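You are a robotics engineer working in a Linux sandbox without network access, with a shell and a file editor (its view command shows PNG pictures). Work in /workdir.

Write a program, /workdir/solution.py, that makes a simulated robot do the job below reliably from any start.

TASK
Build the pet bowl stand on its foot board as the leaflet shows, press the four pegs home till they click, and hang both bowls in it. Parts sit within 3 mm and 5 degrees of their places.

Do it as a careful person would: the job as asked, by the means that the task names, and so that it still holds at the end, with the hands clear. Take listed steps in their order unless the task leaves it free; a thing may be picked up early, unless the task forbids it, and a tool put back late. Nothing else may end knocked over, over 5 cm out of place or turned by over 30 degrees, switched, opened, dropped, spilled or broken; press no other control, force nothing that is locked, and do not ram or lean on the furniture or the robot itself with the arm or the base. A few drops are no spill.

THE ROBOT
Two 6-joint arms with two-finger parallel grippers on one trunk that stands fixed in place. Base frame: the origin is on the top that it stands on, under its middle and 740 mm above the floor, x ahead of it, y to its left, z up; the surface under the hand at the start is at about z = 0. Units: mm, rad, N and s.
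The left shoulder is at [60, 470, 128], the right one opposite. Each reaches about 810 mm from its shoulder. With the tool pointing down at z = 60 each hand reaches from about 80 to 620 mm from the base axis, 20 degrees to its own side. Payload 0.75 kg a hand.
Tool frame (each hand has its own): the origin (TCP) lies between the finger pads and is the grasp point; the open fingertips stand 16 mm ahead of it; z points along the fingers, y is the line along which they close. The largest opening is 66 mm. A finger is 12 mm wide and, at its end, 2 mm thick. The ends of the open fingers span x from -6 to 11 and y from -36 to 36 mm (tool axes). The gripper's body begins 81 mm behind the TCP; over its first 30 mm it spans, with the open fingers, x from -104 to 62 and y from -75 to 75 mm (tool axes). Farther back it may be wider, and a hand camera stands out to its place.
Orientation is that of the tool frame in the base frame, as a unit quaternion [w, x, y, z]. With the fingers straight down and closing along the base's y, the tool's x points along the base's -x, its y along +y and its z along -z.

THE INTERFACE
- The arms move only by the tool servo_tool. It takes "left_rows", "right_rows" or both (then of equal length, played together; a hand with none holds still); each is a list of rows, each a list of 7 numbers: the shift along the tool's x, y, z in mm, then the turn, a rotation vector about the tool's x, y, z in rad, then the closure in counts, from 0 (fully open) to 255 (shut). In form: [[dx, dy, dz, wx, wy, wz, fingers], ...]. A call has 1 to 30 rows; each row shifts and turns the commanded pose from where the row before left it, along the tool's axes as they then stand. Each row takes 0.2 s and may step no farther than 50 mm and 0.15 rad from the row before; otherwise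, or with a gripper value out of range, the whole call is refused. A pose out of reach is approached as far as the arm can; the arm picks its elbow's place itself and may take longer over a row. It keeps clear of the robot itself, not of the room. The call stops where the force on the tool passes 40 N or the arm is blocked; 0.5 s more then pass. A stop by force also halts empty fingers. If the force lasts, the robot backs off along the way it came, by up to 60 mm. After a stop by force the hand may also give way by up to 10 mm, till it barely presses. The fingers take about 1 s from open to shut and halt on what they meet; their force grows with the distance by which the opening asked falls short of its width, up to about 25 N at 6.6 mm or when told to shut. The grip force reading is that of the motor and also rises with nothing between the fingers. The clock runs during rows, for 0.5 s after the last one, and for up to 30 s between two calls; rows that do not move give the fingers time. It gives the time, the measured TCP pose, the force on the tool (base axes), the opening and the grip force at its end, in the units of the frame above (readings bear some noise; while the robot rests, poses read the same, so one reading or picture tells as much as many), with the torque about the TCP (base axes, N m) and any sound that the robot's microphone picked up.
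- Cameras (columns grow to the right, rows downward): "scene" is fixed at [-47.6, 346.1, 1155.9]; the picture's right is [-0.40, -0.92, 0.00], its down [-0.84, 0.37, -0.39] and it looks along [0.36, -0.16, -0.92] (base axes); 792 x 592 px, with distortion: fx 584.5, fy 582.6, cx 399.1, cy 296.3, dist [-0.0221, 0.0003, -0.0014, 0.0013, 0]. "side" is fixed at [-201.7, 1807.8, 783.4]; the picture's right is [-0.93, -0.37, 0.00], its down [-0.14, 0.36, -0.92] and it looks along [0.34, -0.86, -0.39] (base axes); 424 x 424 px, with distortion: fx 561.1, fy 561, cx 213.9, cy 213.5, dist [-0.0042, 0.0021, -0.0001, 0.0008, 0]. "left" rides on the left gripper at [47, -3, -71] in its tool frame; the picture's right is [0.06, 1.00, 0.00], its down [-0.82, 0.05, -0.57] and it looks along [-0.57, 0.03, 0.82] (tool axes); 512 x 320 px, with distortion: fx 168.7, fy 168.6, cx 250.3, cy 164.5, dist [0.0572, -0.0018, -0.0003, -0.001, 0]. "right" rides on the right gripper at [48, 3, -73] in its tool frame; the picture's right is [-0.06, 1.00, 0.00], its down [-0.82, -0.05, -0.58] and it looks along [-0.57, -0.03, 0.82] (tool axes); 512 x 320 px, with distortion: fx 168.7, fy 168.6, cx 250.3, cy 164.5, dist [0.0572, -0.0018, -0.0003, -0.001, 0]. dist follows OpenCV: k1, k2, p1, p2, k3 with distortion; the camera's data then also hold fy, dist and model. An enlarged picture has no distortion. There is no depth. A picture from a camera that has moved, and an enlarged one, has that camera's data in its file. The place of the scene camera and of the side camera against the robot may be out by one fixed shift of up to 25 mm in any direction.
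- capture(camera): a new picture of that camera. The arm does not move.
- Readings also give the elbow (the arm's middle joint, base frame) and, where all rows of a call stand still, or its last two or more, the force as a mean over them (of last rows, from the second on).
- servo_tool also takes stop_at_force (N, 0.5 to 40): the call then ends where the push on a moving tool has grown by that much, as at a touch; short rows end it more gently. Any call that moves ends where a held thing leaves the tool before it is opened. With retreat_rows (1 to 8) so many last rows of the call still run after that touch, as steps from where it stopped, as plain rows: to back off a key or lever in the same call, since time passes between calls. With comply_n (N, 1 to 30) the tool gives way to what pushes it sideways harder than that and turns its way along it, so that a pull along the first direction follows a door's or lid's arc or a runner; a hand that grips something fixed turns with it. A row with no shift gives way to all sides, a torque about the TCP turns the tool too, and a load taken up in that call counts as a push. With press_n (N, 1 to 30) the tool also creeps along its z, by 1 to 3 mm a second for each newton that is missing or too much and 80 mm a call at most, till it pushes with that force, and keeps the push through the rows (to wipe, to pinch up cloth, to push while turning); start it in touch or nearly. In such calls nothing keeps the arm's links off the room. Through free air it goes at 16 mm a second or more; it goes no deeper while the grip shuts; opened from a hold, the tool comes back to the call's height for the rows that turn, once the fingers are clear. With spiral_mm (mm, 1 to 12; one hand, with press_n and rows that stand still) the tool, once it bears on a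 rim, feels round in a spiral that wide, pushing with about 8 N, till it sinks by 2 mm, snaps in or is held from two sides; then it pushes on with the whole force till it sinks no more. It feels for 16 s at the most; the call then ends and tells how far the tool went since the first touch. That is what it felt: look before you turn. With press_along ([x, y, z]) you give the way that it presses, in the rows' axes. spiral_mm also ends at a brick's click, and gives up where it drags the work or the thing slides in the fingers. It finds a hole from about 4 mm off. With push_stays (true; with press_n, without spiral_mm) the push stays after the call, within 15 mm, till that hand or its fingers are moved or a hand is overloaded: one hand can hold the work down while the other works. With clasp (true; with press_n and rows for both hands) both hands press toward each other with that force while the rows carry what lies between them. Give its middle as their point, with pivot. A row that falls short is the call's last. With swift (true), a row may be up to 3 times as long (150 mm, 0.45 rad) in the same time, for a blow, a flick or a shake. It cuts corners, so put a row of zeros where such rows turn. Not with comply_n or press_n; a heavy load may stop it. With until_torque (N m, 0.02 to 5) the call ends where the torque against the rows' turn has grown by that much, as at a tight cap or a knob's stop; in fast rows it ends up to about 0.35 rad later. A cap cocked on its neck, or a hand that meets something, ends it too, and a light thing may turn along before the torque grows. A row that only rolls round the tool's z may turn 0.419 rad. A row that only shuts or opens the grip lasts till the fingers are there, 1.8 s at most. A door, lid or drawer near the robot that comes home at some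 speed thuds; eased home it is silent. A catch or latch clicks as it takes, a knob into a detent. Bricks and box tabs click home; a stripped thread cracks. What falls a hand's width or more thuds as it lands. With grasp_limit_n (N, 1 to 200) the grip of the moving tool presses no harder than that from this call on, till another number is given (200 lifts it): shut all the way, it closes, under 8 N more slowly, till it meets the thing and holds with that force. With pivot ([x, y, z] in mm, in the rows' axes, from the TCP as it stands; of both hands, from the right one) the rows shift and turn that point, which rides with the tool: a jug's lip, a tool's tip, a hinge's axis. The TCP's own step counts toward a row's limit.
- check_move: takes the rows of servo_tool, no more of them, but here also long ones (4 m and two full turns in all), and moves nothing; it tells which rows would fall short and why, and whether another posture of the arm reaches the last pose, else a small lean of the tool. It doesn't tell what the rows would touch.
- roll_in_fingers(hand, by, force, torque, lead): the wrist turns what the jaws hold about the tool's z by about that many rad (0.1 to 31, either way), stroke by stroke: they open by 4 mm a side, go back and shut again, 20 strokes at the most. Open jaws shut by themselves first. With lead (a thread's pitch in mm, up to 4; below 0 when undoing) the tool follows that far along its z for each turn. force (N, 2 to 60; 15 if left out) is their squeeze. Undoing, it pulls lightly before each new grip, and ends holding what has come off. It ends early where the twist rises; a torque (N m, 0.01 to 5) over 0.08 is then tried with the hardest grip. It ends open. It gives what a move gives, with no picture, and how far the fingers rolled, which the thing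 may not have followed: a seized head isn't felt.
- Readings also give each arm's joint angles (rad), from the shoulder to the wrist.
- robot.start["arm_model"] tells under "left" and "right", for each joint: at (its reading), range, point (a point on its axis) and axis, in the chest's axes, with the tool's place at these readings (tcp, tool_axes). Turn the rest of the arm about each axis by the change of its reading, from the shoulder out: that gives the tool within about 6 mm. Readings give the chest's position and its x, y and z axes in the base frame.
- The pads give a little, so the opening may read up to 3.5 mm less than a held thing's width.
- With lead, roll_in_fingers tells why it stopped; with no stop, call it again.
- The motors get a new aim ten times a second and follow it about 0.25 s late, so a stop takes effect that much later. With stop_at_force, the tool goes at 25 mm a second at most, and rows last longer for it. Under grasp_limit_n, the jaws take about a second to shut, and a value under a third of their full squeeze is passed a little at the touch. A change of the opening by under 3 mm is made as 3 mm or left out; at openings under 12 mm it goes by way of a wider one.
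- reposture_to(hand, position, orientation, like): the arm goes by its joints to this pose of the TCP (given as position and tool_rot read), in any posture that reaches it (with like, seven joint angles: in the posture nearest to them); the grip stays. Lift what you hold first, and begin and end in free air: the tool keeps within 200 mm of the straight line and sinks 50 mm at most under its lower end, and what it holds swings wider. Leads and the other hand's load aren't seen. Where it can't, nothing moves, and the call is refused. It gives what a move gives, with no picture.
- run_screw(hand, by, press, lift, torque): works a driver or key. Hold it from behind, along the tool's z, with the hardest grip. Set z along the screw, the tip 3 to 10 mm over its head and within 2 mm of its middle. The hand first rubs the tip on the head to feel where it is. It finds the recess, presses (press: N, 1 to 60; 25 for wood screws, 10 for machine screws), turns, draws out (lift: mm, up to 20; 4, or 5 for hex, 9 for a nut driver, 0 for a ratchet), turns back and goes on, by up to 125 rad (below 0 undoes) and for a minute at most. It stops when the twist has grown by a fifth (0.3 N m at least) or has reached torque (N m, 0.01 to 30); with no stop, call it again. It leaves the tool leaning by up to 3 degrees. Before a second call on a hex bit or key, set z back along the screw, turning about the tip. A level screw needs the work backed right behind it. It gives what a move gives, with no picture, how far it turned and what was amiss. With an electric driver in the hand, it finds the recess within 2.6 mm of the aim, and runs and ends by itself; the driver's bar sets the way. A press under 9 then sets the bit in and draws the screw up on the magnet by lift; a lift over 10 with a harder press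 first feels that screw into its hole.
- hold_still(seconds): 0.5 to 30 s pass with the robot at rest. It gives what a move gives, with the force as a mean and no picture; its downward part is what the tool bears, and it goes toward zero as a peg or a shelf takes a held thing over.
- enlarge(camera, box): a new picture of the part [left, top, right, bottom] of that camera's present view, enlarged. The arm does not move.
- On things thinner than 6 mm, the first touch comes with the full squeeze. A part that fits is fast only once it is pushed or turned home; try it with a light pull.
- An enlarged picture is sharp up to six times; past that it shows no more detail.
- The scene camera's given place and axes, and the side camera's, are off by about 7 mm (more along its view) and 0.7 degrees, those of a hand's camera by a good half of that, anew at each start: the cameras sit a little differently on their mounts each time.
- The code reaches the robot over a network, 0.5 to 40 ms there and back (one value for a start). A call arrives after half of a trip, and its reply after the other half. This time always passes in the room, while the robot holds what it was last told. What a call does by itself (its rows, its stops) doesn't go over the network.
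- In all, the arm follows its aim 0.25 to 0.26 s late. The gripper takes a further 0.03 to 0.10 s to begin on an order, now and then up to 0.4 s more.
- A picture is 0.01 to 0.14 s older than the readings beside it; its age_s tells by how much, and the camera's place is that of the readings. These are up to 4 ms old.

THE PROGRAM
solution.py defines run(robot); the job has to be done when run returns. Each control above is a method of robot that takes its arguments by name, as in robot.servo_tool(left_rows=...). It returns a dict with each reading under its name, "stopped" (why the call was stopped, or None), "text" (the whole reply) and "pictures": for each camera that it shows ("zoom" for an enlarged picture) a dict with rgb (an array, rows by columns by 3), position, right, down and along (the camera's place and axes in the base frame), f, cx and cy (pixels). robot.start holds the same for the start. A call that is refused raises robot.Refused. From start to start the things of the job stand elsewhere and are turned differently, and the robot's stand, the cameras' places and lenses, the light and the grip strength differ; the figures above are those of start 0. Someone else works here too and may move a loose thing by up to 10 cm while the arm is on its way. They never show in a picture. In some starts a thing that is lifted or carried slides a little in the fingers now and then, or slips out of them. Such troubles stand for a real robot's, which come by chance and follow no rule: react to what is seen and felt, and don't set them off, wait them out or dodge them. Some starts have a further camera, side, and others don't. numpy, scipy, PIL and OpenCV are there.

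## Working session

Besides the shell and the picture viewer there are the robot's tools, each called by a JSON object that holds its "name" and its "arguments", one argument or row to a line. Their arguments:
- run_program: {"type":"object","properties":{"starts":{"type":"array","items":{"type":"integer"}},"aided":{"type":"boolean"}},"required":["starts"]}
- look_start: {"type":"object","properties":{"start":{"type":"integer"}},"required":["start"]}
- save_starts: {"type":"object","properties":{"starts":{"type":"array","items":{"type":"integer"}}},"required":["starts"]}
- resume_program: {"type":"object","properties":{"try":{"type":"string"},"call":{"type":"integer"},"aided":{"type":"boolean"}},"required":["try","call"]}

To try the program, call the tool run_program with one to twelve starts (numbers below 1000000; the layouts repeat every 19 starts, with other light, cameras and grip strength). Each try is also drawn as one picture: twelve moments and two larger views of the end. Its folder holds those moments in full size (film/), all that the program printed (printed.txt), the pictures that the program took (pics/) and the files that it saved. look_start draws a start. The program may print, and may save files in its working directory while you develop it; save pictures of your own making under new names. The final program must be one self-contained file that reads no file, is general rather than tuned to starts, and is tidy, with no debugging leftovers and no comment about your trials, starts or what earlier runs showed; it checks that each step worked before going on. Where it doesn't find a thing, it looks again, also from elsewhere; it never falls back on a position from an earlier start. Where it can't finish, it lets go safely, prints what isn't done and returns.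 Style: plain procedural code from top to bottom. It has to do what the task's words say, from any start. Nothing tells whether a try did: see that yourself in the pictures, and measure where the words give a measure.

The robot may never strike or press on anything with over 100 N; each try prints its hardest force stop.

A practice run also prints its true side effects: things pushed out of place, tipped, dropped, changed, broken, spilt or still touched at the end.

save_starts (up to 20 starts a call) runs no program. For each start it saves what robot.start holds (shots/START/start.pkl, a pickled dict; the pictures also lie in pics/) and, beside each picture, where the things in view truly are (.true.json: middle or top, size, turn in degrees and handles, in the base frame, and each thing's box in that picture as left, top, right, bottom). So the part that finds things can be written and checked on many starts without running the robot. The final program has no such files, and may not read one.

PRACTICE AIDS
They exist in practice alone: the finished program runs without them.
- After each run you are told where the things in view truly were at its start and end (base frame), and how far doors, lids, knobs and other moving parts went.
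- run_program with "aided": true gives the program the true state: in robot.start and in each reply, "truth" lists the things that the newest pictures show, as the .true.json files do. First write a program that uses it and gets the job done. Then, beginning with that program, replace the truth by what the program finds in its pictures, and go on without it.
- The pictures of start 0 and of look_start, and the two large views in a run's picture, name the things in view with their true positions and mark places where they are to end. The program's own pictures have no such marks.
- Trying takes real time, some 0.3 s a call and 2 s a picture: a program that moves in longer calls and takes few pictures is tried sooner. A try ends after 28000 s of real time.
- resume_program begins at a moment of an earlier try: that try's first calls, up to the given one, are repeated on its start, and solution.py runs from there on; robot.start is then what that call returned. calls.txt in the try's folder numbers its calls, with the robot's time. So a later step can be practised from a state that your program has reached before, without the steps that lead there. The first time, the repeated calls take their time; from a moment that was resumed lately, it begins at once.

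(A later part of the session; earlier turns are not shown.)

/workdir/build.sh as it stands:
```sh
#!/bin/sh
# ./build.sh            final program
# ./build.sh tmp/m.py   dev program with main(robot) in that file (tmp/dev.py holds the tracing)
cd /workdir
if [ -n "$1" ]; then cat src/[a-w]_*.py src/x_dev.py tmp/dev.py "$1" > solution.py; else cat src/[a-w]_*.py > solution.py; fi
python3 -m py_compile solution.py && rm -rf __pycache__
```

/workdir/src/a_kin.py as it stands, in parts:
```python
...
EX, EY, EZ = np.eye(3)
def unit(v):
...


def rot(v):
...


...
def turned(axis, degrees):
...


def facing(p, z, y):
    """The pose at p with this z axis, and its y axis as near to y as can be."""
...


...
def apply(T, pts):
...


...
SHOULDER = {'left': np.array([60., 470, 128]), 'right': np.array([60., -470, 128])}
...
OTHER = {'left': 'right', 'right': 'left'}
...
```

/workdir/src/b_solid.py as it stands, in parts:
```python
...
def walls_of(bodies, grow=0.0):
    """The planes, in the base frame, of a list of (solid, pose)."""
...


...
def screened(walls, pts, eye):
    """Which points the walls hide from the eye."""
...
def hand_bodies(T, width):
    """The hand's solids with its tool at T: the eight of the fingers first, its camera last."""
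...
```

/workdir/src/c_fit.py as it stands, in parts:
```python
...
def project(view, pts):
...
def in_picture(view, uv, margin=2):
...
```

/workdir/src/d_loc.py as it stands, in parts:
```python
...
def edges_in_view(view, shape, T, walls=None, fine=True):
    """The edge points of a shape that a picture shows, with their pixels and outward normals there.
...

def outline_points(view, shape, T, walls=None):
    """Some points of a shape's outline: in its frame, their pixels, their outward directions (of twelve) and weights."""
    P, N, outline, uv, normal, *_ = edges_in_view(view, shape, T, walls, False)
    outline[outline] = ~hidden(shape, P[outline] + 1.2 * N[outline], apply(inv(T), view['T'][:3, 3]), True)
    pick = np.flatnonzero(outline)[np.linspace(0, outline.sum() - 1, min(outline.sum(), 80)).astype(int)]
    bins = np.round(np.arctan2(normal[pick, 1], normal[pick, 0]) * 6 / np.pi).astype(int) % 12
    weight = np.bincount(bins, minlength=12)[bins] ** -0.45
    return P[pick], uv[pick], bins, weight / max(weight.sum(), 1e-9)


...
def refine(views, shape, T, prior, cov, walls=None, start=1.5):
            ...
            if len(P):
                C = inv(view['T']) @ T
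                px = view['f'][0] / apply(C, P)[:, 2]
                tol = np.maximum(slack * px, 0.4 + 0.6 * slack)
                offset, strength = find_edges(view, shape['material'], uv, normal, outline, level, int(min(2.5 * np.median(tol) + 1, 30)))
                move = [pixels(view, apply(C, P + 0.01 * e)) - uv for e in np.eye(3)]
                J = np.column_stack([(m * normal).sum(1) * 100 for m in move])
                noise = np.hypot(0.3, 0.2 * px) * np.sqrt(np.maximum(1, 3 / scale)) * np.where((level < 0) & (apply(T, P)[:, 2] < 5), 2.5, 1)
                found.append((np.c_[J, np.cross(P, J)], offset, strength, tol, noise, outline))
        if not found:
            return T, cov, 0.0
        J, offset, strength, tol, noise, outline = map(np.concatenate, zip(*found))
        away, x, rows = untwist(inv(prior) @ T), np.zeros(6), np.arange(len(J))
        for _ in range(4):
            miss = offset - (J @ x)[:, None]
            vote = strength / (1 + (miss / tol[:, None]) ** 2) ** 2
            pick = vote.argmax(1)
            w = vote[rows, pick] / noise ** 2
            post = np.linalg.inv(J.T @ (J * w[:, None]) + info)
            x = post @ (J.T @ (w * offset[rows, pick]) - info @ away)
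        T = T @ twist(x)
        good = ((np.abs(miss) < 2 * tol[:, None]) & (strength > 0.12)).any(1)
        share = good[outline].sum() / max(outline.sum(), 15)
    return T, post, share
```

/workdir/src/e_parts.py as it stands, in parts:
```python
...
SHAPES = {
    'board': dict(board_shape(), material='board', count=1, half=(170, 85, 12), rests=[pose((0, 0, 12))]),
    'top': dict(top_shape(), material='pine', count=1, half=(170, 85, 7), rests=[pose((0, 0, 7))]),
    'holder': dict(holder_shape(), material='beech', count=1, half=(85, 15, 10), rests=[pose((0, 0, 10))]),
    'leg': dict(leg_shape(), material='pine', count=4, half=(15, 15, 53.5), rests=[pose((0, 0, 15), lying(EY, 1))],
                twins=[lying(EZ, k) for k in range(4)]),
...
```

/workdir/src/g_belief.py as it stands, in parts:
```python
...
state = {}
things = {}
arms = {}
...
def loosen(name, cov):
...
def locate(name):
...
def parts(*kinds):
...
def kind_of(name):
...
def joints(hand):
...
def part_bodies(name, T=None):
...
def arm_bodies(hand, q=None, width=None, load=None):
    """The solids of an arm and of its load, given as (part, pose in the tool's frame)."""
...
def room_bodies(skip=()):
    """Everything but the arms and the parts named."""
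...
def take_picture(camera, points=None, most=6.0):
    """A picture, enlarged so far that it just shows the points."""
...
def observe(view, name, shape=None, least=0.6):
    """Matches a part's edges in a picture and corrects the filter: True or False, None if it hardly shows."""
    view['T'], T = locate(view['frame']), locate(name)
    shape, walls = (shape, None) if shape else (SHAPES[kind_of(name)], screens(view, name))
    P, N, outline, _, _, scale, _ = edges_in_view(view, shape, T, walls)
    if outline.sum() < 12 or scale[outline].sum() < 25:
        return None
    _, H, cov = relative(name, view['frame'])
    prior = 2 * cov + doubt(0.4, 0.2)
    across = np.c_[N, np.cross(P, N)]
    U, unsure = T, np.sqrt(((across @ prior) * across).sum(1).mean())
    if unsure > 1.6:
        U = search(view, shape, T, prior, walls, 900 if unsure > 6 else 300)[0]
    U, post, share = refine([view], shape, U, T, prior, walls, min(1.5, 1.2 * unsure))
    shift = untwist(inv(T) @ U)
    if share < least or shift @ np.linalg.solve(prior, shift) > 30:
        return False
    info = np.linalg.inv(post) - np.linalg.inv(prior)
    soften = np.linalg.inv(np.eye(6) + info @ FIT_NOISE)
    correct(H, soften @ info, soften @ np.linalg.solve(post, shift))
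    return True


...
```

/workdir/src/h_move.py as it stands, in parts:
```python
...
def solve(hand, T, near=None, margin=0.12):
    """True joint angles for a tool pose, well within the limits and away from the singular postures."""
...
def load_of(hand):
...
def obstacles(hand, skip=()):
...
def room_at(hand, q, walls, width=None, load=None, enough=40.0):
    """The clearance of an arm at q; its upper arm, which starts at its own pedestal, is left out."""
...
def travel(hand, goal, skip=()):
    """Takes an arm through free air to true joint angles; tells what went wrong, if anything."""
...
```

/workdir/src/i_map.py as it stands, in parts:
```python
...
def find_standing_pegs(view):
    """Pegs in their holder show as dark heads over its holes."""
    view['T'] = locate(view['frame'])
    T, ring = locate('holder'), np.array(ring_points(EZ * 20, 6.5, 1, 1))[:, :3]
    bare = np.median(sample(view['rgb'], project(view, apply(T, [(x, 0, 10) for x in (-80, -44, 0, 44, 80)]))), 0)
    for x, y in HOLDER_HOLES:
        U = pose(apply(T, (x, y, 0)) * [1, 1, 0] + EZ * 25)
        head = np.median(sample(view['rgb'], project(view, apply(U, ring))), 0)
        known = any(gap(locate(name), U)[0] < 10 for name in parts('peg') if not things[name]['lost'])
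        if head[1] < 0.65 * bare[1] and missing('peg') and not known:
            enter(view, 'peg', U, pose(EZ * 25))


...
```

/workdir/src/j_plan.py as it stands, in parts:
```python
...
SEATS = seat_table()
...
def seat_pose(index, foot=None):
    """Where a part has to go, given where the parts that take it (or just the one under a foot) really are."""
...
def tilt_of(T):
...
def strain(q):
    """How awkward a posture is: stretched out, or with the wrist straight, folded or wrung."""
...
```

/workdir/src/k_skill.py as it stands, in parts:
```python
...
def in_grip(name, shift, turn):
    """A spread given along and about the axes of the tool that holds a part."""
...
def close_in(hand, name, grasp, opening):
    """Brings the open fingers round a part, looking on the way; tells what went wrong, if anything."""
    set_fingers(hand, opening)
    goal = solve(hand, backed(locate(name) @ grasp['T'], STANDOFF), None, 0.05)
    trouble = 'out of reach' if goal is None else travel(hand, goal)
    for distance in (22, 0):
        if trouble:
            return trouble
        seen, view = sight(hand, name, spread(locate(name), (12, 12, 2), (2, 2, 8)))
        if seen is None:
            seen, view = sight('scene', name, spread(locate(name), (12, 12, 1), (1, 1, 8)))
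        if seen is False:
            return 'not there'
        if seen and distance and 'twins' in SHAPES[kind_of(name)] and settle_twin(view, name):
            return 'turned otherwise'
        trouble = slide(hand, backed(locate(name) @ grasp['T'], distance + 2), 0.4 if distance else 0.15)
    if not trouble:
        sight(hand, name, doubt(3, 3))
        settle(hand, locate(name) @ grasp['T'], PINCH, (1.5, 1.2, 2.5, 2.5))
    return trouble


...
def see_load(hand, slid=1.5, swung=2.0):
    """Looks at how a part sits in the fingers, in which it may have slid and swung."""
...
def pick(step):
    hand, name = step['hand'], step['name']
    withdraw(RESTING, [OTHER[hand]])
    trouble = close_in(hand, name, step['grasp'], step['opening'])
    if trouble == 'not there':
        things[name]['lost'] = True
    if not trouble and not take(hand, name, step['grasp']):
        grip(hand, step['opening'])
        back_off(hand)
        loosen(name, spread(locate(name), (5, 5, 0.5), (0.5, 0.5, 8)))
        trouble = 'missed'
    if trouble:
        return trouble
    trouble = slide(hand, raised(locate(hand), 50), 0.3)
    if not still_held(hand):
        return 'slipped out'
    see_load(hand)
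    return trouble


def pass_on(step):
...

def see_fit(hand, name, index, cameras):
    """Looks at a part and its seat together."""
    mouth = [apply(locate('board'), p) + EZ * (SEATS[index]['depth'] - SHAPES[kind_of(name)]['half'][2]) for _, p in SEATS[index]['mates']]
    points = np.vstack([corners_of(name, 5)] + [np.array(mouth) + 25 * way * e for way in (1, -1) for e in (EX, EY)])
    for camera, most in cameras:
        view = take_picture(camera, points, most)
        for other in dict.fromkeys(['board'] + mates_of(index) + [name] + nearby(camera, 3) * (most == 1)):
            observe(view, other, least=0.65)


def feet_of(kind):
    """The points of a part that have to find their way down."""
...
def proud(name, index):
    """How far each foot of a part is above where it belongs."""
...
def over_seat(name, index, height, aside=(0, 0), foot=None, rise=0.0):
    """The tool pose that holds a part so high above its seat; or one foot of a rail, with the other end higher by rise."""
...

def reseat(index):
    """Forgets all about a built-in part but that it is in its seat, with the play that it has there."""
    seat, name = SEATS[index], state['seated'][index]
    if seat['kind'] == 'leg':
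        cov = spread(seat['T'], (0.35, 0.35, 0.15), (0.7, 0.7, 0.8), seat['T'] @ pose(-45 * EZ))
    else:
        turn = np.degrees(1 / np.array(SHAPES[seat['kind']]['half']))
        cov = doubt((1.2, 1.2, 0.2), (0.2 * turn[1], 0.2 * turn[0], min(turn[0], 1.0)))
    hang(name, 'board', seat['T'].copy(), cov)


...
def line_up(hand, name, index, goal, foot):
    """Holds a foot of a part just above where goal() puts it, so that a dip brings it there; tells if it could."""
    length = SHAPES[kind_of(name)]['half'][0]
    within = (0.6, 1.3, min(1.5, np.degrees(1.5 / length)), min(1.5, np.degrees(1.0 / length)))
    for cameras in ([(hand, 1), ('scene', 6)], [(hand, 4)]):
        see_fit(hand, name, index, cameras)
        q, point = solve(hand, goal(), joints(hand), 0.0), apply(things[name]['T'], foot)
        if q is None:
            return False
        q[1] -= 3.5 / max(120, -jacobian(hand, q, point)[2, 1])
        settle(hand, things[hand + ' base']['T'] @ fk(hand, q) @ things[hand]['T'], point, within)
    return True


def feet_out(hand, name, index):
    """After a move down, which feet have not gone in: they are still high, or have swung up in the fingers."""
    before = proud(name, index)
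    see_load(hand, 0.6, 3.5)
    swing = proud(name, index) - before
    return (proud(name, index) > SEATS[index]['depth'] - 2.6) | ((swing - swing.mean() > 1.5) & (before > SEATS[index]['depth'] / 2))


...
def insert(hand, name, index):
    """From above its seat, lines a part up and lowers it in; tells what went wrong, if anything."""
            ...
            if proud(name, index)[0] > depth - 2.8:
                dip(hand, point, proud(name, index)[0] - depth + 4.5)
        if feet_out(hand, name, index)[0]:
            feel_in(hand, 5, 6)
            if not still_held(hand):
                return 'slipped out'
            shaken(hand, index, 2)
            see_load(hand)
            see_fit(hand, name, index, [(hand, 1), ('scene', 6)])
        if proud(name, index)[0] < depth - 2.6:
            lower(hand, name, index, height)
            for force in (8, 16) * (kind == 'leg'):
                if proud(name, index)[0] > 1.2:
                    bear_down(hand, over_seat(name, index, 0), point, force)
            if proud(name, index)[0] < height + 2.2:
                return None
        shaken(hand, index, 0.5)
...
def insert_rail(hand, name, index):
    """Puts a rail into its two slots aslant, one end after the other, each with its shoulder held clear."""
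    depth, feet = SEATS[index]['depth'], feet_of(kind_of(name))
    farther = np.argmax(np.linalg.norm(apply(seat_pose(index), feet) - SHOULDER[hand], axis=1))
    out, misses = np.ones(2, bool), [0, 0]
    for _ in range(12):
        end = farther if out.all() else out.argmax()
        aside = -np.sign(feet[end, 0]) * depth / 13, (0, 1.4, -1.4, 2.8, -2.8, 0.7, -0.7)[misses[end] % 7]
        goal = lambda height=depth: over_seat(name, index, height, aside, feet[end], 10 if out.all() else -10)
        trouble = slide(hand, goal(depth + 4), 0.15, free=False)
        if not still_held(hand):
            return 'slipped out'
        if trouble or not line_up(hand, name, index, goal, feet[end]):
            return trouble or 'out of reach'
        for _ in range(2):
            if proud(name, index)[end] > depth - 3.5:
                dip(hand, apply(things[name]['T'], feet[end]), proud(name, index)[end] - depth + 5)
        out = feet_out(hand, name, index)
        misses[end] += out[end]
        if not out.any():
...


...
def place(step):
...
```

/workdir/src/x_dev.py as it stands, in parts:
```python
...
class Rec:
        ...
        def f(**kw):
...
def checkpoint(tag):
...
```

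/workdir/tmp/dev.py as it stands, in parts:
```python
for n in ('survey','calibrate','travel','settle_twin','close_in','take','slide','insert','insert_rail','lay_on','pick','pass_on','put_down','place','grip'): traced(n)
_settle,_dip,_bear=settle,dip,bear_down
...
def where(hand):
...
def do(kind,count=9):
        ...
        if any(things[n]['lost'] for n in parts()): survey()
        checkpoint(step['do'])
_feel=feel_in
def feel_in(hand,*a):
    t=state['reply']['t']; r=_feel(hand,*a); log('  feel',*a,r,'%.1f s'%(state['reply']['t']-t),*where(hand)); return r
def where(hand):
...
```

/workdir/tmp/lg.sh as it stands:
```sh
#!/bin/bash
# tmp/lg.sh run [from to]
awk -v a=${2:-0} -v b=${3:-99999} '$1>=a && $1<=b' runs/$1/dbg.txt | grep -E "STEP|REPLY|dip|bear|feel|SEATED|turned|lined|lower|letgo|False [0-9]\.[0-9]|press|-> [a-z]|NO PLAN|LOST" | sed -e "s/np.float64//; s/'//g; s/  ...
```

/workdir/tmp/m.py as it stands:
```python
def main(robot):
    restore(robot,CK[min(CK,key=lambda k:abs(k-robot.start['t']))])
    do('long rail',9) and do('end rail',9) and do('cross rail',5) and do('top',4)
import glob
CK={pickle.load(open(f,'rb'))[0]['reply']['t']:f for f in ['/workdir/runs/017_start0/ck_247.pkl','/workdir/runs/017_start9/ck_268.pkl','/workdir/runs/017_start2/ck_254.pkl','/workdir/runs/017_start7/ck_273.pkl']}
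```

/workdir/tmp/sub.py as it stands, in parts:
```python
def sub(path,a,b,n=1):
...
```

View /workdir/tmp/o.png

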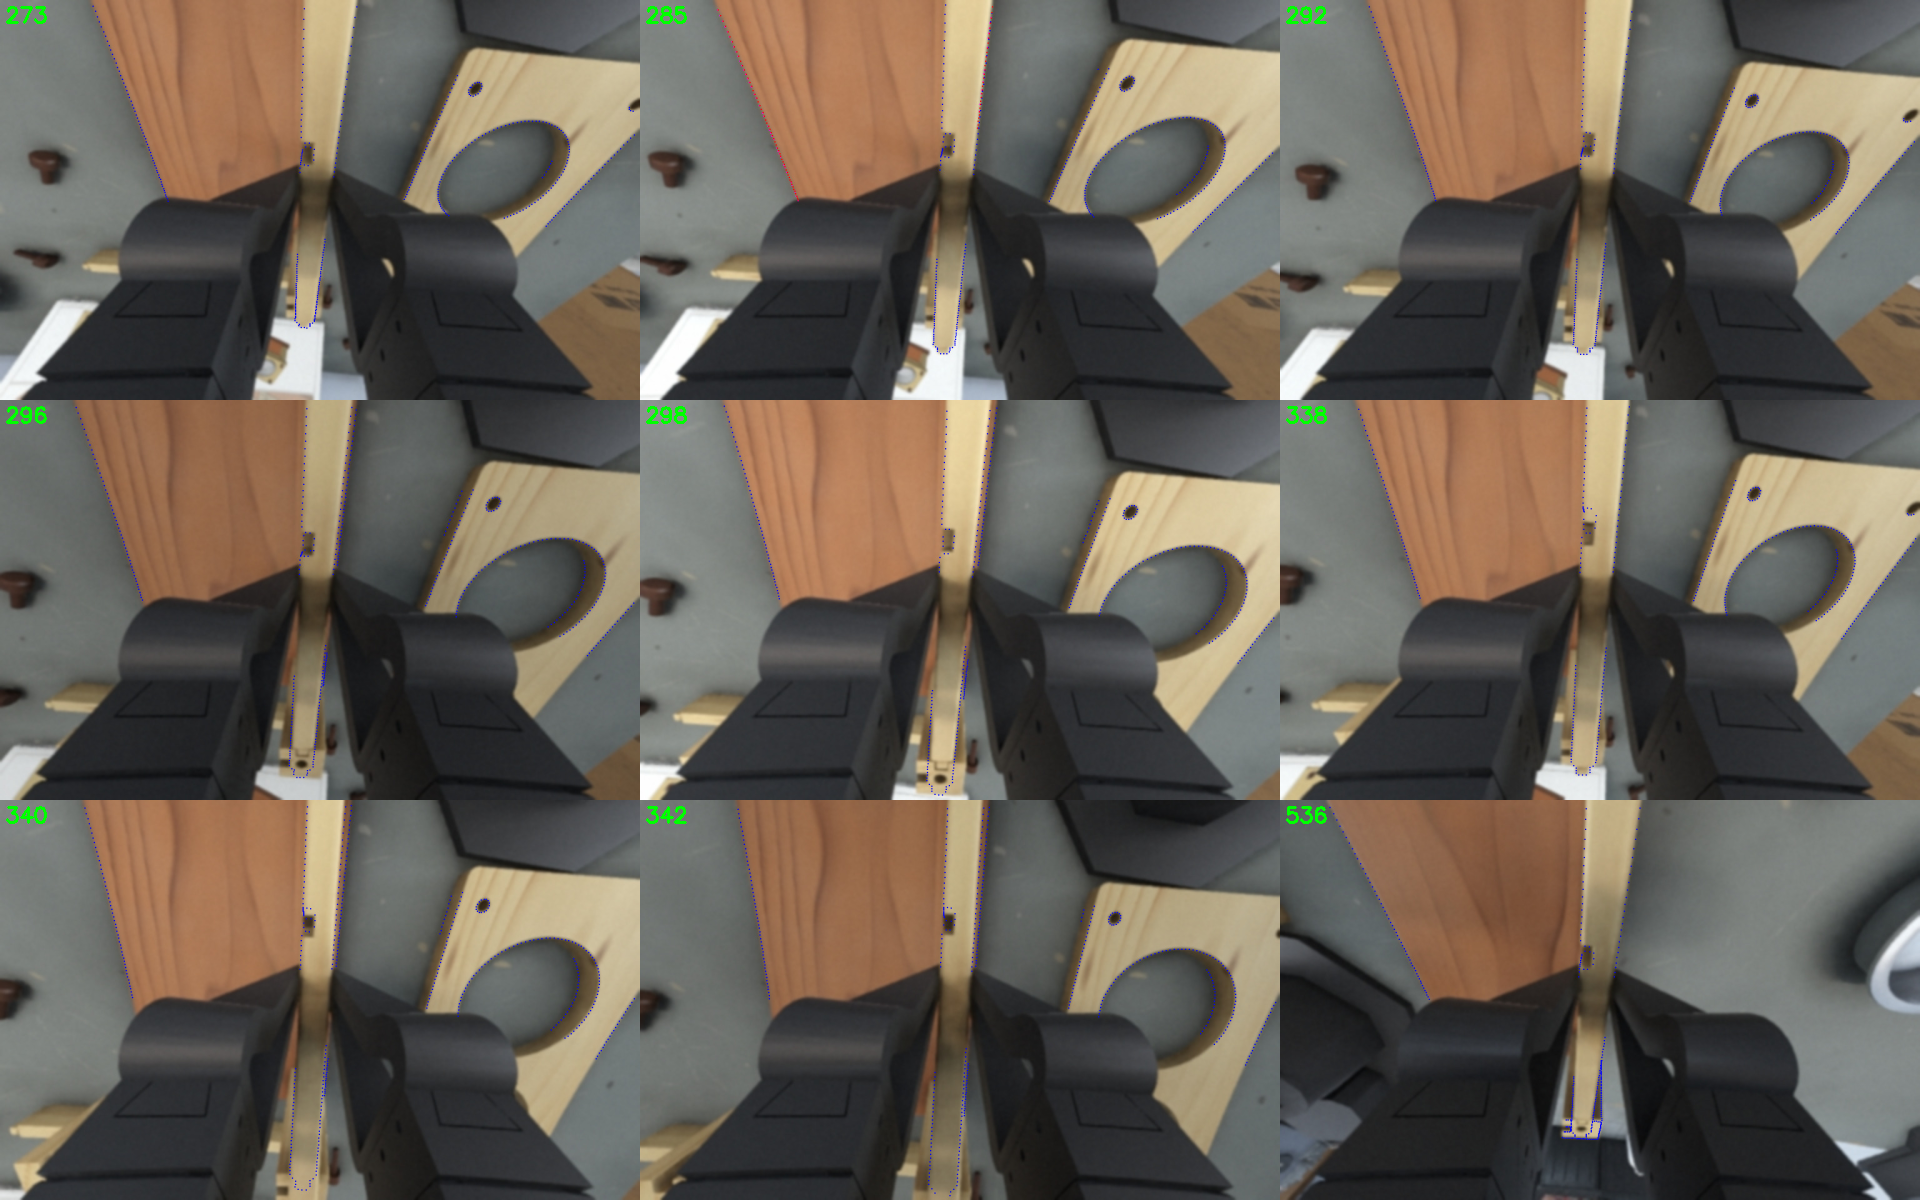

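```bash
cd /workdir && python3 - <<'E'
import sys; sys.path.insert(0,'tmp')
from sub import sub
p='src/d_loc.py'
sub(p,'''def outline_points(view, shape, T, walls=None):''','''def stands_clear(view, pts):
    """Which points have no other part of the same material behind them."""
    eye = view['T'][:3, 3]
    return ~screened(view.get('backdrop'), eye + 4 * (pts - eye), eye)


def outline_points(view, shape, T, walls=None):''')
sub(p,'''    pick = np.flatnonzero(outline)[np.linspace''','''    outline[outline] = stands_clear(view, apply(T, P[outline] + 1.2 * N[outline]))
    pick = np.flatnonzero(outline)[np.linspace''')
sub(p,'''                found.append((np.c_[J, np.cross(P, J)], offset, strength, tol, noise, outline))''','''                due = outline * np.where(stands_clear(view, apply(T, P + N)), 1, 0.3)
                found.append((np.c_[J, np.cross(P, J)], offset, strength, tol, noise, due))''')
sub(p,"J, offset, strength, tol, noise, outline = map(","J, offset, strength, tol, noise, due = map(")
sub(p,"share = good[outline].sum() / max(outline.sum(), 15)","share = good @ due / max(due.sum(), 10)")
p='src/g_belief.py'
sub(p,'''    P, N, outline, _, _, scale, _ = edges_in_view(view, shape, T, walls)
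    if outline.sum() < 12''','''    alike = [other for other in parts() if other != name and not things[other]['lost'] and SHAPES[kind_of(other)]['material'] == shape['material']]
    view['backdrop'] = walls_of([body for other in alike for body in part_bodies(other)])
    P, N, outline, _, _, scale, _ = edges_in_view(view, shape, T, walls)
    if outline.sum() < 12''')
p='src/i_map.py'
sub(p,'''        view['T'] = locate(view['frame'])
        loose = min(''','''        view.update(T=locate(view['frame']), backdrop=None)
        loose = min(''')
p='src/k_skill.py'
sub(p,'''def see_fit(hand, name, index, cameras):''','''def watch(hand, name, index):
    """Takes the idle hand to where its camera sees a part and its seat from the side; tells if there is such a place."""
    other, depth, rng = OTHER[hand], SEATS[index]['depth'], np.random.default_rng(0)
    low = solve(hand, over_seat(name, index, depth), joints(hand), 0.0)
    busy = arm_bodies(hand, low) + arm_bodies(hand, load=load_of(hand))
    walls, blinds = obstacles(other), walls_of(room_bodies([name]) + arm_bodies(hand, low))
    seat, feet, mount = seat_pose(index), feet_of(kind_of(name)), things[other + ' camera']['T'][:3, 3]
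    points = apply(seat, np.vstack([feet * [share, share, 1] + EZ * (depth + up) for share in (1, 0.6) for up in (3, 16)]))
    target, found = points.mean(0), []
    for _ in range(500):
        back = rot(EZ * rng.uniform(-1.1, 1.1)) @ unit((SHOULDER[other] - target) * [1, 1, 0])
        back = unit(back + EZ * rng.uniform(0.3, 0.9))
        distance = rng.uniform(230, 600)
        T = facing((0, 0, 0), -back, rng.normal(size=3)) @ turned(EY, 12)
        T[:3, 3] = target + back * distance - T[:3, :3] @ mount
        q = solve(other, T, None, 0.15)
        if q is not None:
            endwise = len(feet) == 2 and (back @ seat[:3, 0]) ** 2
            found.append((distance / 300 + 1.5 * endwise + strain(q) + 0.3 * np.abs(q - joints(other)).max(), q, T))
    best = None
    for cost, q, T in sorted(found, key=lambda f: f[0])[:60]:
        if best is None or cost < best[0]:
            view = dict(state['lens'][other], T=T @ things[other + ' camera']['T'])
            own = walls_of(hand_bodies(T, arms[other]['width'])[:8], 3)
            seen = in_picture(view, project(view, points), 12) & ~screened(np.concatenate([blinds, own]), points, view['T'][:3, 3])
            cost += 4 * (1 - seen.mean())
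            if seen.mean() > 0.4 and (best is None or cost < best[0]) and room_at(other, q, walls) > 35 and room_at(other, q, walls_of(busy), enough=70) >= 70:
                best = cost, q
    return best is not None and not travel(other, best[1])


def see_fit(hand, name, index, cameras):''')
sub(p,'''    for camera, most in cameras:
        view = take_picture(camera, points, most)
''','''    for camera, most in cameras:
        if camera == OTHER[hand] and not state['watching']:
            continue
        view = take_picture(camera, points, most)
''')
sub(p,"for cameras in ([(hand, 1), ('scene', 6)], [(hand, 4)]):","for cameras in ([(OTHER[hand], 6), (hand, 1), ('scene', 6)], [(OTHER[hand], 6), (hand, 4)]):")
sub(p,'''    before = proud(name, index)
    see_load(hand, 0.6, 3.5)
    swing''','''    before = proud(name, index)
    loosen(name, in_grip(name, (0.7, 0.1, 0.7), (0.3, 3, 0.3)))
    see_fit(hand, name, index, [(OTHER[hand], 6), (hand, 1)])
    swing''')
sub(p,"10 if out.all() else -10)","10 if out.all() else -13)")
sub(p,"* depth / 13,","* 1.6,")
sub(p,'''    see_load(hand)
    see_fit(hand, name, index, [(hand, 1), ('scene', 6)])
    kind = kind_of(name)''','''    see_load(hand)
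    state['watching'] = watch(hand, name, index)
    see_fit(hand, name, index, [(hand, 1), ('scene', 6), (OTHER[hand], 1)])
    kind = kind_of(name)''')
sub(p,'''    reseat(index)
    see_fit(hand, name, index, [(hand, 1), ('scene', 6)])''','''    reseat(index)
    see_fit(hand, name, index, [(OTHER[hand], 6), (hand, 1), ('scene', 6)])''')
sub(p,'''            see_fit(hand, name, index, [(hand, 1), ('scene', 6)])''','''            see_fit(hand, name, index, [(OTHER[hand], 6), (hand, 1), ('scene', 6)])''')
sub(p,'''        if trouble or not line_up(hand, name, index, goal, feet[end]):
            return trouble or 'out of reach\'''','''        if trouble or tilt_of(goal()) > 55 or not line_up(hand, name, index, goal, feet[end]):
            return trouble or 'out of reach\'''')
sub('tmp/dev.py',"'insert','insert_rail'","'watch','insert','insert_rail'")
sub('tmp/m.py',"do('long rail',9) and do('end rail',9) and do('cross rail',5) and do('top',4)","do('long rail',5) and do('end rail',5) and do('cross rail',4) and do('top',3)")
sub('tmp/dev.py',"        checkpoint(step['do'])\n","        checkpoint(step['do'])\n        if r and step['do']=='place': return\n    return all(i in state['seated'] for i,s in enumerate(SEATS) if s['kind']==kind)\n")
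E
./build.sh tmp/m.py
```

```text
(no output)
```

{"name": "resume_program", "arguments": {
  "try": "017_start0",
  "call": 247
}}

```text
start 0: the program ran to its end; ended at 447 s after 186 calls; force stops 1, the hardest at 41 N; side effects: stand long1 is still touched; picture: runs/021_start0/film.png
truly, at the start (base frame, mm): foot board middle [242.0, 259.0, 12.0], turned 8.0 degrees; stand leg middle [148.0, -167.0, 15.0], turned -148.0 degrees; stand leg middle [264.0, -237.0, 15.0], turned 175.0 degrees; stand leg middle [366.0, -225.0, 15.0], turned 175.0 degrees; stand leg middle [451.0, -144.0, 15.0], turned -173.0 degrees; long rail middle [468.0, 215.0, 14.0], turned -88.0 degrees; end rail middle [192.0, 694.0, 14.0], turned -135.0 degrees; long rail middle [505.0, 205.0, 14.0], turned -90.0 degrees; end rail middle [616.0, 666.0, 14.0], turned -11.0 degrees; narrow cross rail middle [574.0, -297.0, 10.0], turned -122.0 degrees; two-hole stand top middle [334.0, 531.0, 7.0], turned 4.0 degrees; steel pet bowl middle [285.0, -64.0, 20.0], turned 17.0 degrees; steel pet bowl middle [557.0, -112.0, 20.0], turned -99.0 degrees; dark peg middle [626.0, 483.0, 7.0], turned 62.0 degrees; dark peg middle [351.0, 69.0, 7.0], turned 24.0 degrees; dark peg middle [489.0, 5.0, 7.0], turned -50.0 degrees
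truly, at the end (base frame, mm): foot board middle [242.0, 259.0, 12.0], turned 8.0 degrees; stand leg middle [394.0, 213.0, 61.0], turned 98.0 degrees; stand leg middle [97.0, 301.0, 78.0], turned -97.0 degrees; stand leg middle [377.0, 344.0, 61.0], turned -173.0 degrees; stand leg middle [107.0, 175.0, 61.0], turned 8.0 degrees; long rail middle [468.0, 215.0, 14.0], turned -88.0 degrees; end rail middle [192.0, 694.0, 14.0], turned -135.0 degrees; long rail middle [233.0, 323.0, 174.0], turned -170.0 degrees; end rail middle [616.0, 666.0, 14.0], turned -11.0 degrees; narrow cross rail middle [574.0, -297.0, 10.0], turned -122.0 degrees; two-hole stand top middle [334.0, 531.0, 7.0], turned 4.0 degrees; steel pet bowl middle [285.0, -64.0, 20.0], turned 17.0 degrees; steel pet bowl middle [557.0, -112.0, 20.0], turned -99.0 degrees; dark peg middle [626.0, 483.0, 7.0], turned 62.0 degrees; dark peg middle [351.0, 69.0, 7.0], turned 24.0 degrees; dark peg middle [489.0, 5.0, 7.0], turned -50.0 degrees
long rail place does not go in
cpu 17 wall 163
```

```bash
cd /workdir && awk '$1>=258 && $1<=300' runs/021_start0/dbg.txt | sed -e "s/np.float64//; s/'//g; s/  */ /g" | grep -v "peg\|bowl\|holder\|slide\|travel" | cut -c1-130 | head -90
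```

```text
259 325 obs left long rail 2 True 0.89 [-1.5 -0.1 -0.7 -0. 0.4 0. ] prior [1.6 0.3 1.7 1. 2. 0.3]
259 325 obs left board True 0.99 [-0. 0.9 -0.5 0.1 0. 0. ] prior [1.1 1. 0.8 0.2 0.2 0.2]
259 325 obs left top True 0.93 [ 0.2 0.1 -0.5 -0.1 0.2 0. ] prior [1. 0.6 1.1 0.2 0.2 0.2]
260 330 watch left long rail 2 6 -> True 
261 330 obs left board True 0.97 [-0. 0.1 -0. 0. -0. -0. ] prior [0.7 0.3 0.4 0.1 0.1 0.1]
261 330 obs left long rail 2 True 0.86 [ 0.2 0. -0.1 0.1 0.1 0.1] prior [0.5 0.2 0.5 0.9 0.2 0.1]
261 330 obs left top True 0.93 [ 0. 0.2 -0.1 -0. 0.1 0. ] prior [0.3 0.3 0.4 0.1 0.1 0.1]
262 330 obs scene board True 0.93 [ 0. 0. 0.6 -0.2 0. 0.1] prior [0.4 0.2 0.2 0.1 0.1 0.1]
262 330 obs scene leg 4 True 0.97 [ 0.9 -0.6 -0.7 -0. 0.1 0.1] prior [0.4 0.3 0.9 0.3 0.3 0.2]
262 330 obs scene long rail 2 True 0.91 [-1.7 0.5 0.1 -0.3 -0.3 -0. ] prior [0.6 0.4 0.5 0.8 0.2 0.1]
263 330 obs right board True 0.92 [-2.7 0.7 2.9 0.7 0.1 0.6] prior [1.6 1.3 1.2 0.3 0.2 0.3]
263 330 obs right leg 4 True 0.94 [ 0.1 -0.2 1.7 -0.1 0.1 -0.1] prior [0.5 0.6 0.9 0.2 0.2 0.2]
263 330 obs right leg 1 True 0.81 [ 1.4 -0.7 -0.2 0. 0.2 0.1] prior [0.5 0.5 0.9 0.2 0.2 0.2]
263 330 obs right long rail 2 True 0.92 [-0.5 -0.2 -0.6 -1.4 0.1 0.1] prior [0.4 0.4 0.6 0.7 0.2 0.1]
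263 330 obs right long rail 1 True 1.00 [ 0.3 -0.3 -0. 0.1 0. -0.1] prior [0.5 0.3 0.6 0.1 0.1 0.1]
264 332 lower None [-0. 0.8 37.1 0.3 -2.3 0.2] [31.7 42.5] F [0.7, -0.5, 4.3]
265 332 obs right board True 0.99 [ 0.3 0.1 -0.1 -0. -0.2 0.1] prior [0.4 0.3 0.3 0.1 0.1 0.1]
265 332 obs right leg 4 True 0.97 [ 0. -0.1 -0.2 -0.4 0.4 -0.1] prior [0.3 0.3 0.4 0.2 0.2 0.2]
265 332 obs right leg 1 True 0.92 [ 0.4 -0.1 -0.1 -0.1 -0. 0. ] prior [0.3 0.3 0.4 0.2 0.2 0.2]
265 332 obs right long rail 2 True 0.94 [-0.7 -0.1 0.2 -3.1 -0.2 0.1] prior [0.4 0.4 0.4 0.5 0.1 0.1]
266 332 obs left board True 0.97 [ 0. 0.2 -0.1 0. -0. -0. ] prior [0.4 0.3 0.3 0.1 0.1 0.1]
266 332 obs left leg 1 True 0.93 [-0.1 -0.8 0.1 0.1 0. 0.1] prior [0.4 0.3 0.4 0.1 0.2 0.2]
266 332 obs left long rail 2 True 0.91 [-0.1 -0.1 0.2 0. -0.1 0.1] prior [0.3 0.1 0.2 0.3 0.1 0.1]
266 332 obs left top True 0.92 [ 0.4 -0. 0.2 0. 0.2 0. ] prior [0.4 0.2 0.4 0.1 0.1 0.1]
267 332 obs scene board True 0.95 [ 0.2 0.1 0.6 -0.2 -0. -0.1] prior [0.1 0.1 0.2 0.1 0.1 0. ]
267 332 obs scene leg 4 True 0.94 [ 0.2 -0.2 -0.2 -0. -0.1 -0. ] prior [0.2 0.2 0.4 0.1 0.1 0.1]
267 332 obs scene long rail 2 True 0.66 [-0.1 -0.1 -0. 0. -0. -0.1] prior [0.2 0.2 0.3 0.2 0.1 0.1]
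268 334 settle True 1 [-1.2 -0.5 0.1 -2.5 -1.1 0. ] -> [-0.4 -0.2 0.2 0.3 -0.3 -0.2]
269 334 obs right board True 0.99 [ 0.1 -0. -0. -0. -0.1 0.1] prior [0.3 0.3 0.3 0.1 0.1 0.1]
269 334 obs right leg 4 True 0.97 [-0.2 -0.1 -0. -0.2 0.2 -0.1] prior [0.3 0.3 0.3 0.1 0.1 0.1]
269 334 obs right leg 1 True 0.97 [ 0.3 -0. -0.2 -0.1 0. 0. ] prior [0.2 0.3 0.3 0.1 0.1 0.2]
269 334 obs right long rail 2 True 0.95 [-0.3 0.1 0.1 -0.9 -0. 0.1] prior [0.3 0.3 0.3 0.3 0.1 0.1]
270 334 obs left board True 0.96 [ 0.1 -0. -0.2 0. -0.1 0. ] prior [0.4 0.3 0.3 0.1 0.1 0.1]
270 334 obs left leg 1 True 0.91 [-0.1 -0.6 0.2 -0. 0. 0. ] prior [0.3 0.3 0.3 0.1 0.1 0.2]
270 334 obs left long rail 2 True 0.86 [-0.1 0. -0.1 0. -0.1 0.1] prior [0.3 0.1 0.2 0.2 0.1 0.1]
270 334 settle True 0 [-0.6 -0.2 -0. -0.2 -0.3 -0.1] -> [-0.6 -0.2 -0. -0.2 -0.3 -0.1]
270 334 lined -133.0 tilt 5 [ 0.7 0.1 36.3 0.2 -1.9 0. ] [31.8 40.9] F [2.9, -2.2, 1.1]
271 335 dip 8.8 None [ 0.8 0.1 28.8 -1. -3.4 -0.1] [20.9 36.7] F [-0.7, -0.6, 1.8]
272 335 obs right board True 0.99 [-0. -0. 0. -0.1 -0.1 0.1] prior [0.3 0.3 0.3 0.1 0.1 0.1]
272 335 obs right leg 4 True 0.95 [-0.1 -0.1 0.1 -0.1 0.1 -0. ] prior [0.3 0.2 0.3 0.1 0.1 0.1]
272 335 obs right leg 1 True 0.95 [ 0.1 0.2 -0.3 -0.1 -0.1 0.1] prior [0.2 0.3 0.3 0.1 0.1 0.2]
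272 335 obs right long rail 2 True 0.95 [-0.4 0.2 0.3 -0.5 -0.1 0.5] prior [0.8 0.3 1.2 0.4 3. 0.4]
273 335 obs left board False 0.51 [ 0. 0.1 -0. 0. -0. -0. ] prior [0.4 0.3 0.3 0.1 0.1 0.1]
273 335 obs left leg 1 True 0.85 [ 0.1 0.4 -0.1 -0.2 -0. -0.1] prior [0.4 0.3 0.4 0.1 0.2 0.2]
273 335 obs left long rail 2 True 0.90 [ 0.2 -0.3 0.6 0. -0.1 -0.3] prior [0.4 0.1 0.3 0.2 0.2 0.2]
273 335 obs left top True 0.94 [0. 0.1 0.2 0. 0.1 0.1] prior [0.4 0.3 0.4 0.1 0.1 0.1]
273 335 lower out [False True] [ 0.6 0.1 29.1 -1.2 -3.3 0.2] [21.4 36.8] F [-0.7, -0.6, 1.8]
274 337 lower None [-3.5 0.1 26.1 -0.3 -2.5 0.1] [20.2 32. ] F [4.5, -2.9, 1.6]
275 337 obs right board True 0.99 [-0.1 -0.3 -0.2 -0.1 -0.1 0.1] prior [0.3 0.3 0.3 0.1 0.1 0.1]
275 337 obs right leg 4 True 0.96 [-0.1 -0.2 -0.1 -0.2 0.2 -0. ] prior [0.3 0.2 0.3 0.1 0.1 0.1]
275 337 obs right leg 1 False 0.32 [ 0.2 0.1 -0.2 -0.1 0. -0. ] prior [0.2 0.3 0.3 0.1 0.1 0.2]
275 337 obs right long rail 2 True 0.96 [-0.2 0.3 -0.5 -0.4 0.3 0.4] prior [0.3 0.3 0.3 0.2 0.1 0.1]
276 337 obs left board True 0.94 [ 0.2 -0.5 -0.4 0.1 -0.1 0.2] prior [0.3 0.3 0.3 0.1 0.1 0.1]
276 337 obs left leg 1 True 0.77 [-0. 0.3 0.1 -0.1 -0. -0. ] prior [0.3 0.2 0.3 0.1 0.1 0.2]
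276 337 obs left long rail 2 True 0.91 [ 0.1 0.1 -0.1 -0. 0.1 0.1] prior [0.3 0.1 0.2 0.2 0.1 0.1]
276 337 obs left top True 0.94 [ 0. 0.1 0.2 -0. 0.1 0.1] prior [0.3 0.2 0.4 0.1 0.1 0.1]
277 337 obs scene board True 0.94 [ 0.2 0.2 0.6 -0.2 -0. -0.1] prior [0.1 0.1 0.2 0.1 0. 0. ]
277 337 obs scene leg 4 True 0.95 [ 0.1 -0.2 -0.1 -0. -0.1 0.1] prior [0.1 0.1 0.3 0.1 0.1 0.1]
277 337 obs scene long rail 2 True 0.87 [ 0.1 -0.4 0. 0.1 -0. 0. ] prior [0.2 0.2 0.3 0.2 0.1 0.1]
278 339 settle True 1 [-0.8 0.1 0.3 -1.4 -1. -0.3] -> [-0.1 -0.2 0.8 -0.5 -0.6 -0.3]
279 339 obs right board True 0.99 [-0. 0. 0. -0. -0.1 0.1] prior [0.3 0.3 0.3 0.1 0.1 0.1]
279 339 obs right leg 4 True 0.96 [-0.2 -0.1 0. -0.1 0.1 -0. ] prior [0.3 0.2 0.3 0.1 0.1 0.1]
279 339 obs right leg 1 False 0.48 [ 0.2 -0.2 0.2 -0. 0. 0. ] prior [0.2 0.3 0.3 0.1 0.1 0.2]
279 339 obs right long rail 2 True 0.98 [-0.2 0.5 0. -0.5 -0.2 0.2] prior [0.3 0.3 0.3 0.2 0.1 0.1]
280 339 obs left board True 0.96 [ 0.1 -0.1 -0.1 0. -0.1 0.1] prior [0.3 0.2 0.2 0.1 0.1 0.1]
280 339 obs left leg 1 True 0.81 [-0. -0.4 0.1 0.1 0. 0.1] prior [0.3 0.2 0.3 0.1 0.1 0.2]
280 339 obs left long rail 2 True 0.90 [-0.1 0.2 -0. -0. -0. 0.2] prior [0.2 0.1 0.2 0.2 0.1 0.1]
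282 341 settle True 2 [-0.1 -0.2 0.9 -0.7 -0.6 -0.3] -> [-0.4 0.1 0.2 -0.2 0.2 -0.1]
282 341 lined 133.0 tilt 6 [-2.8 0.1 28. 0.9 -1.3 0.1] [25.1 31. ] F [2.1, 0.5, -6.2]
283 342 dip 8.0 None [-3.8 2.4 23.5 -0. -2.7 -0. ] [17.3 29.8] F [-10.8, 8.1, 20.3]
284 344 dip 6.8 None [-4.6 3.5 22.5 -0.4 -3.1 -0.1] [15.3 29.7] F [-12.4, 9.3, 26.8]
285 344 obs right board True 0.98 [-0. 0. 0.1 -0. -0.1 0. ] prior [0.4 0.4 0.3 0.1 0.1 0.1]
285 344 obs right leg 4 True 0.94 [ 0.7 0.2 -0.6 0.3 0.4 -0. ] prior [0.3 0.3 0.3 0.1 0.1 0.1]
285 344 obs right leg 1 False 0.09 [-0.2 0.2 -0.1 -0. -0. -0. ] prior [0.2 0.3 0.3 0.1 0.1 0.2]
285 344 obs right long rail 2 True 0.97 [-0. -0.2 1.4 -1.4 1.4 1. ] prior [0.8 0.4 1.2 0.4 3. 0.4]
286 344 obs left board True 0.99 [ 0.1 0.1 -0.4 0.1 -0.1 0.1] prior [0.5 0.3 0.4 0.1 0.1 0.1]
286 344 obs left leg 1 False 0.26 [ 0. -0.3 -0.1 0.1 0. 0. ] prior [0.4 0.3 0.4 0.1 0.2 0.2]
286 344 obs left long rail 2 True 0.94 [ 0.1 0.3 0.1 -0. -0.1 0.2] prior [0.4 0.1 0.3 0.2 0.2 0.2]
286 344 obs left top True 0.95 [-0.1 0.2 -0.1 -0.1 0.1 0.1] prior [0.5 0.3 0.5 0.1 0.1 0.1]
286 344 lower out [ True True] [-4.7 3.6 23.8 -1.5 -1.6 0.8] [20.1 27.6] F [-12.4, 9.3, 26.8]
287 346 lower None [ 0.7 -0.7 37. -0.3 -2.2 0.6] [31.9 42.1] F [0.5, -0.6, -7.3]
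288 346 obs right board True 0.99 [-0.3 0.2 0.2 -0. 0. -0. ] prior [0.5 0.5 0.3 0.1 0.1 0.1]
288 346 obs right leg 4 True 0.97 [-0.3 -0.2 0.6 -0.3 0.4 -0.5] prior [0.7 0.7 0.3 0.7 0.7 0.8]
288 346 obs right leg 1 True 0.83 [ 0.3 -1.6 0.3 1.1 -0.1 0.5] prior [0.7 0.8 0.4 0.7 0.7 0.8]
288 346 obs right long rail 2 True 0.91 [ 0.1 0.5 -0.1 -0.5 -0.8 -0.1] prior [0.8 0.8 0.8 0.3 0.2 0.2]
289 346 obs left board True 1.00 [-0.1 -0.1 -0.2 0. 0.1 0. ] prior [0.5 0.5 0.4 0.2 0.2 0.2]
289 346 obs left leg 1 False 0.44 [-0.1 -0.8 -0.3 0.5 -0.1 0.2] prior [0.4 0.5 0.5 0.4 0.3 0.5]
289 346 obs left long rail 2 True 0.85 [ 0.1 -0.1 0.1 0. -0. -0.3] prior [0.3 0.1 0.2 0.2 0.1 0.1]
289 346 obs left top True 0.93 [-0.7 0.4 0.2 0. 0.3 0.1] prior [0.6 0.4 0.7 0.1 0.1 0.1]
290 346 obs scene board True 0.93 [ 0.3 0.1 0.5 -0.2 -0. -0.1] prior [0.3 0.2 0.2 0.1 0. 0.1]
```

```bash
cd /workdir && python3 tmp/mos.py 021_start0 269 279 285 267; tmp/lg.sh 021_start0 286 440 | grep -v " obs " | cut -c1-130 | head -50
```

```text
286 344 lower out [ True True] [-4.7 3.6 23.8 -1.5 -1.6 0.8] [20.1 27.6] F [-12.4, 9.3, 26.8]
287 346 lower None [ 0.7 -0.7 37. -0.3 -2.2 0.6] [31.9 42.1] F [0.5, -0.6, -7.3]
296 350 lined -133.0 tilt 7 [ 0.8 0.1 35.6 0.2 -1.7 0.1] [31.7 39.6] F [-1.3, -0.7, 0.3]
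297 352 dip 8.7 None [ 0.9 0.5 29.1 -0.6 -3.1 -0.1] [22. 36.4] F [-3.5, 1.4, 0.0]
299 352 lower out [ True True] [ 1. 0.4 27.8 -0.2 -0.2 -0. ] [27.4 28.3] F [-3.5, 1.4, 0.0]
300 354 lower None [ 0.6 1.9 36.3 0.3 -2. -0.1] [31.7 40.9] F [-4.4, 1.3, -3.9]
309 358 lined -133.0 tilt 8 [ 1.5 0.2 34.8 0.3 -1.4 -0.3] [31.5 38.1] F [6.2, -3.7, 2.0]
310 360 dip 8.5 None [ 0.7 -1. 28.7 -0.5 -2.6 -0.4] [22.6 34.8] F [-1.7, 0.5, 1.0]
312 360 lower out [ True True] [ 0.8 -0.8 27.9 -0.4 -0.2 -0.4] [27.5 28.3] F [-1.7, 0.5, 1.0]
313 361 lower None [ 0.6 -0.4 36.8 0.1 -2.1 0. ] [32. 41.6] F [-5.5, 2.5, -3.8]
322 366 lined -133.0 tilt 10 [ 1.3 -2. 34.1 0.2 -1.5 -0.1] [30.6 37.7] F [5.1, -4.0, 1.7]
323 367 dip 7.6 None [ 1.9 -2. 29.9 -0.4 -2.4 -0.1] [24.3 35.6] F [0.9, -0.4, 2.8]
325 367 lower out [False True] [ 2. -1.9 29.7 -0.3 -2.4 -0. ] [24.2 35.2] F [0.9, -0.4, 2.8]
326 369 lower None [-2.6 1.5 26. -0. -2.6 0.2] [19.9 32.2] F [-7.2, 3.2, 0.0]
335 374 lined 133.0 tilt 10 [-2.4 1. 28.4 0.9 -1.2 0.2] [25.6 31.3] F [-2.8, 3.6, -5.5]
336 375 dip 8.3 None [-3.9 3.7 25.4 0.2 -2.6 0. ] [19.4 31.5] F [-11.1, 8.3, 26.9]
337 375 REPLY servo_tool [stopped in row 3 (left hand): the force on the tool passed its limit at 41 N (the readings are from afte
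337 376 dip 8.5 stopped in row 3 (left hand): the force on the tool passed its limit at 41 N (the readings are from after the stop
339 376 lower out [ True True] [-4.4 4.1 25.6 -0.8 -1. 1. ] [23.3 27.8] F [0.2, 1.7, 8.1]
340 378 lower None [ 0. -0.4 37.3 0.9 -1.1 0.3] [34.8 39.8] F [0.7, 0.8, -6.9]
347 381 lined -133.0 tilt 12 [ 0.7 -0.6 35.4 1. -1.2 0.3] [32.4 38.3] F [-2.7, 3.3, -2.3]
348 383 dip 9.4 None [ 0.1 0.2 33.2 0.6 -1.5 0.2] [29.6 36.8] F [-3.9, 1.9, 1.8]
349 384 dip 6.6 None [-0.8 0.3 31.3 0.2 -1.9 0.1] [26.8 35.7] F [-5.9, 2.7, -2.7]
351 384 lower out [False True] [-0.3 0.5 30.6 0.6 -3.1 -0.2] [23.4 37.8] F [-5.9, 2.7, -2.7]
352 386 lower None [-2.8 0.3 26. 0.7 -2.3 0.3] [20.7 31.2] F [0.0, -0.8, 6.5]
367 396 lined 133.0 tilt 12 [-3. -1.9 27.3 1.1 -1.7 0.1] [23.3 31.3] F [-1.4, 1.0, -2.0]
368 397 dip 8.3 None [-3.2 -1.7 11.6 -1.3 -5.1 0.1] [-0.3 23.6] F [-4.0, 1.9, 4.1]
370 397 lower out [ True False] [-4. -0.6 6.5 -1.2 9.7 0.5] [ 29.2 -15.8] F [-4.0, 1.9, 4.1]
371 400 lower None [ 1.4 -1.7 24.7 0.3 3.1 -0.8] [32. 17.5] F [-6.4, 2.1, -3.9]
385 410 lined -133.0 tilt 20 [ 1.9 -2.4 22.2 0.1 3.4 -0.4] [30.2 14.3] F [-3.4, 4.5, -3.2]
386 411 dip 7.2 None [ 1.4 -2.2 18.5 -0.6 2.6 -0.1] [24.5 12.6] F [-4.0, 3.9, -0.9]
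387 412 dip 1.5 None [ 1.1 -1.9 17.8 -0.8 2.2 -0.2] [22.9 12.7] F [-4.6, 1.9, -3.7]
389 412 lower out [ True False] [ 0.5 -1.6 14.8 -0.9 10. 0. ] [38.1 -8.1] F [-4.6, 1.9, -3.7]
390 415 lower None [ 1.4 1.1 24.4 0.1 3.1 -0.7] [31.8 17.1] F [-6.9, 2.9, -4.1]
405 425 lined -133.0 tilt 27 [ 3.2 1.7 22.5 0.1 3.5 -0.3] [30.7 14.5] F [-2.9, 3.8, -1.4]
406 427 dip 7.7 None [ 1.9 2.7 18.3 -0.5 2.7 -0.6] [24.6 12.1] F [-3.5, 3.5, 0.6]
407 428 dip 1.6 None [ 1.7 2.7 18.1 -0.4 2.7 -0.7] [24.3 11.9] F [-1.8, 2.9, 1.2]
409 428 lower out [ True False] [ 0.7 2.5 14.5 -1.1 9.9 -0.9] [37.5 -8.2] F [-1.8, 2.9, 1.2]
410 431 lower None [ 1.9 -2.7 25. 0.2 3.1 -0.4] [32.3 17.8] F [-6.9, 3.1, -3.0]
417 433 lined -133.0 tilt 35 [ 2.6 -3.4 24.4 0.1 3. -0.1] [31.4 17.3] F [3.9, 1.2, 0.2]
418 435 dip 8.4 None [ 2.7 -3.6 19.5 -0.4 1.7 -0.2] [23.3 15.6] F [2.6, 1.5, 2.5]
420 435 lower out [ True False] [ 2.5 -3.4 16.3 -0.8 10.8 0.7] [41.4 -8.5] F [2.6, 1.5, 2.5]
421 438 lower None [ 2. -0.2 25.4 0.4 3.1 -0.3] [32.6 18.2] F [-7.3, 3.3, -4.0]
429 441 lined -133.0 tilt 43 [ 2.4 0.3 22.8 0. 3.6 -0.1] [31.3 14.4] F [-1.2, 2.9, 1.0]
430 443 dip 8.3 None [ 2.2 -0.4 18.2 -0.6 2.2 0. ] [23.3 13.1] F [-1.8, 2.4, 1.4]
432 443 lower out [ True False] [ 0.9 -0.2 14.4 -1.3 10.2 -0.1] [38.2 -8.9] F [-1.8, 2.4, 1.4]
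432 443 insert_rail left long rail 2 6 -> does not go in cpu 15.5
433 446 lower None [ 2. 0.7 76.5 -1.2 10. 0.4] [100. 53.5] F [-0.2, -0.1, -5.8]
433 446 place . -> does not go in cpu 16.4
```

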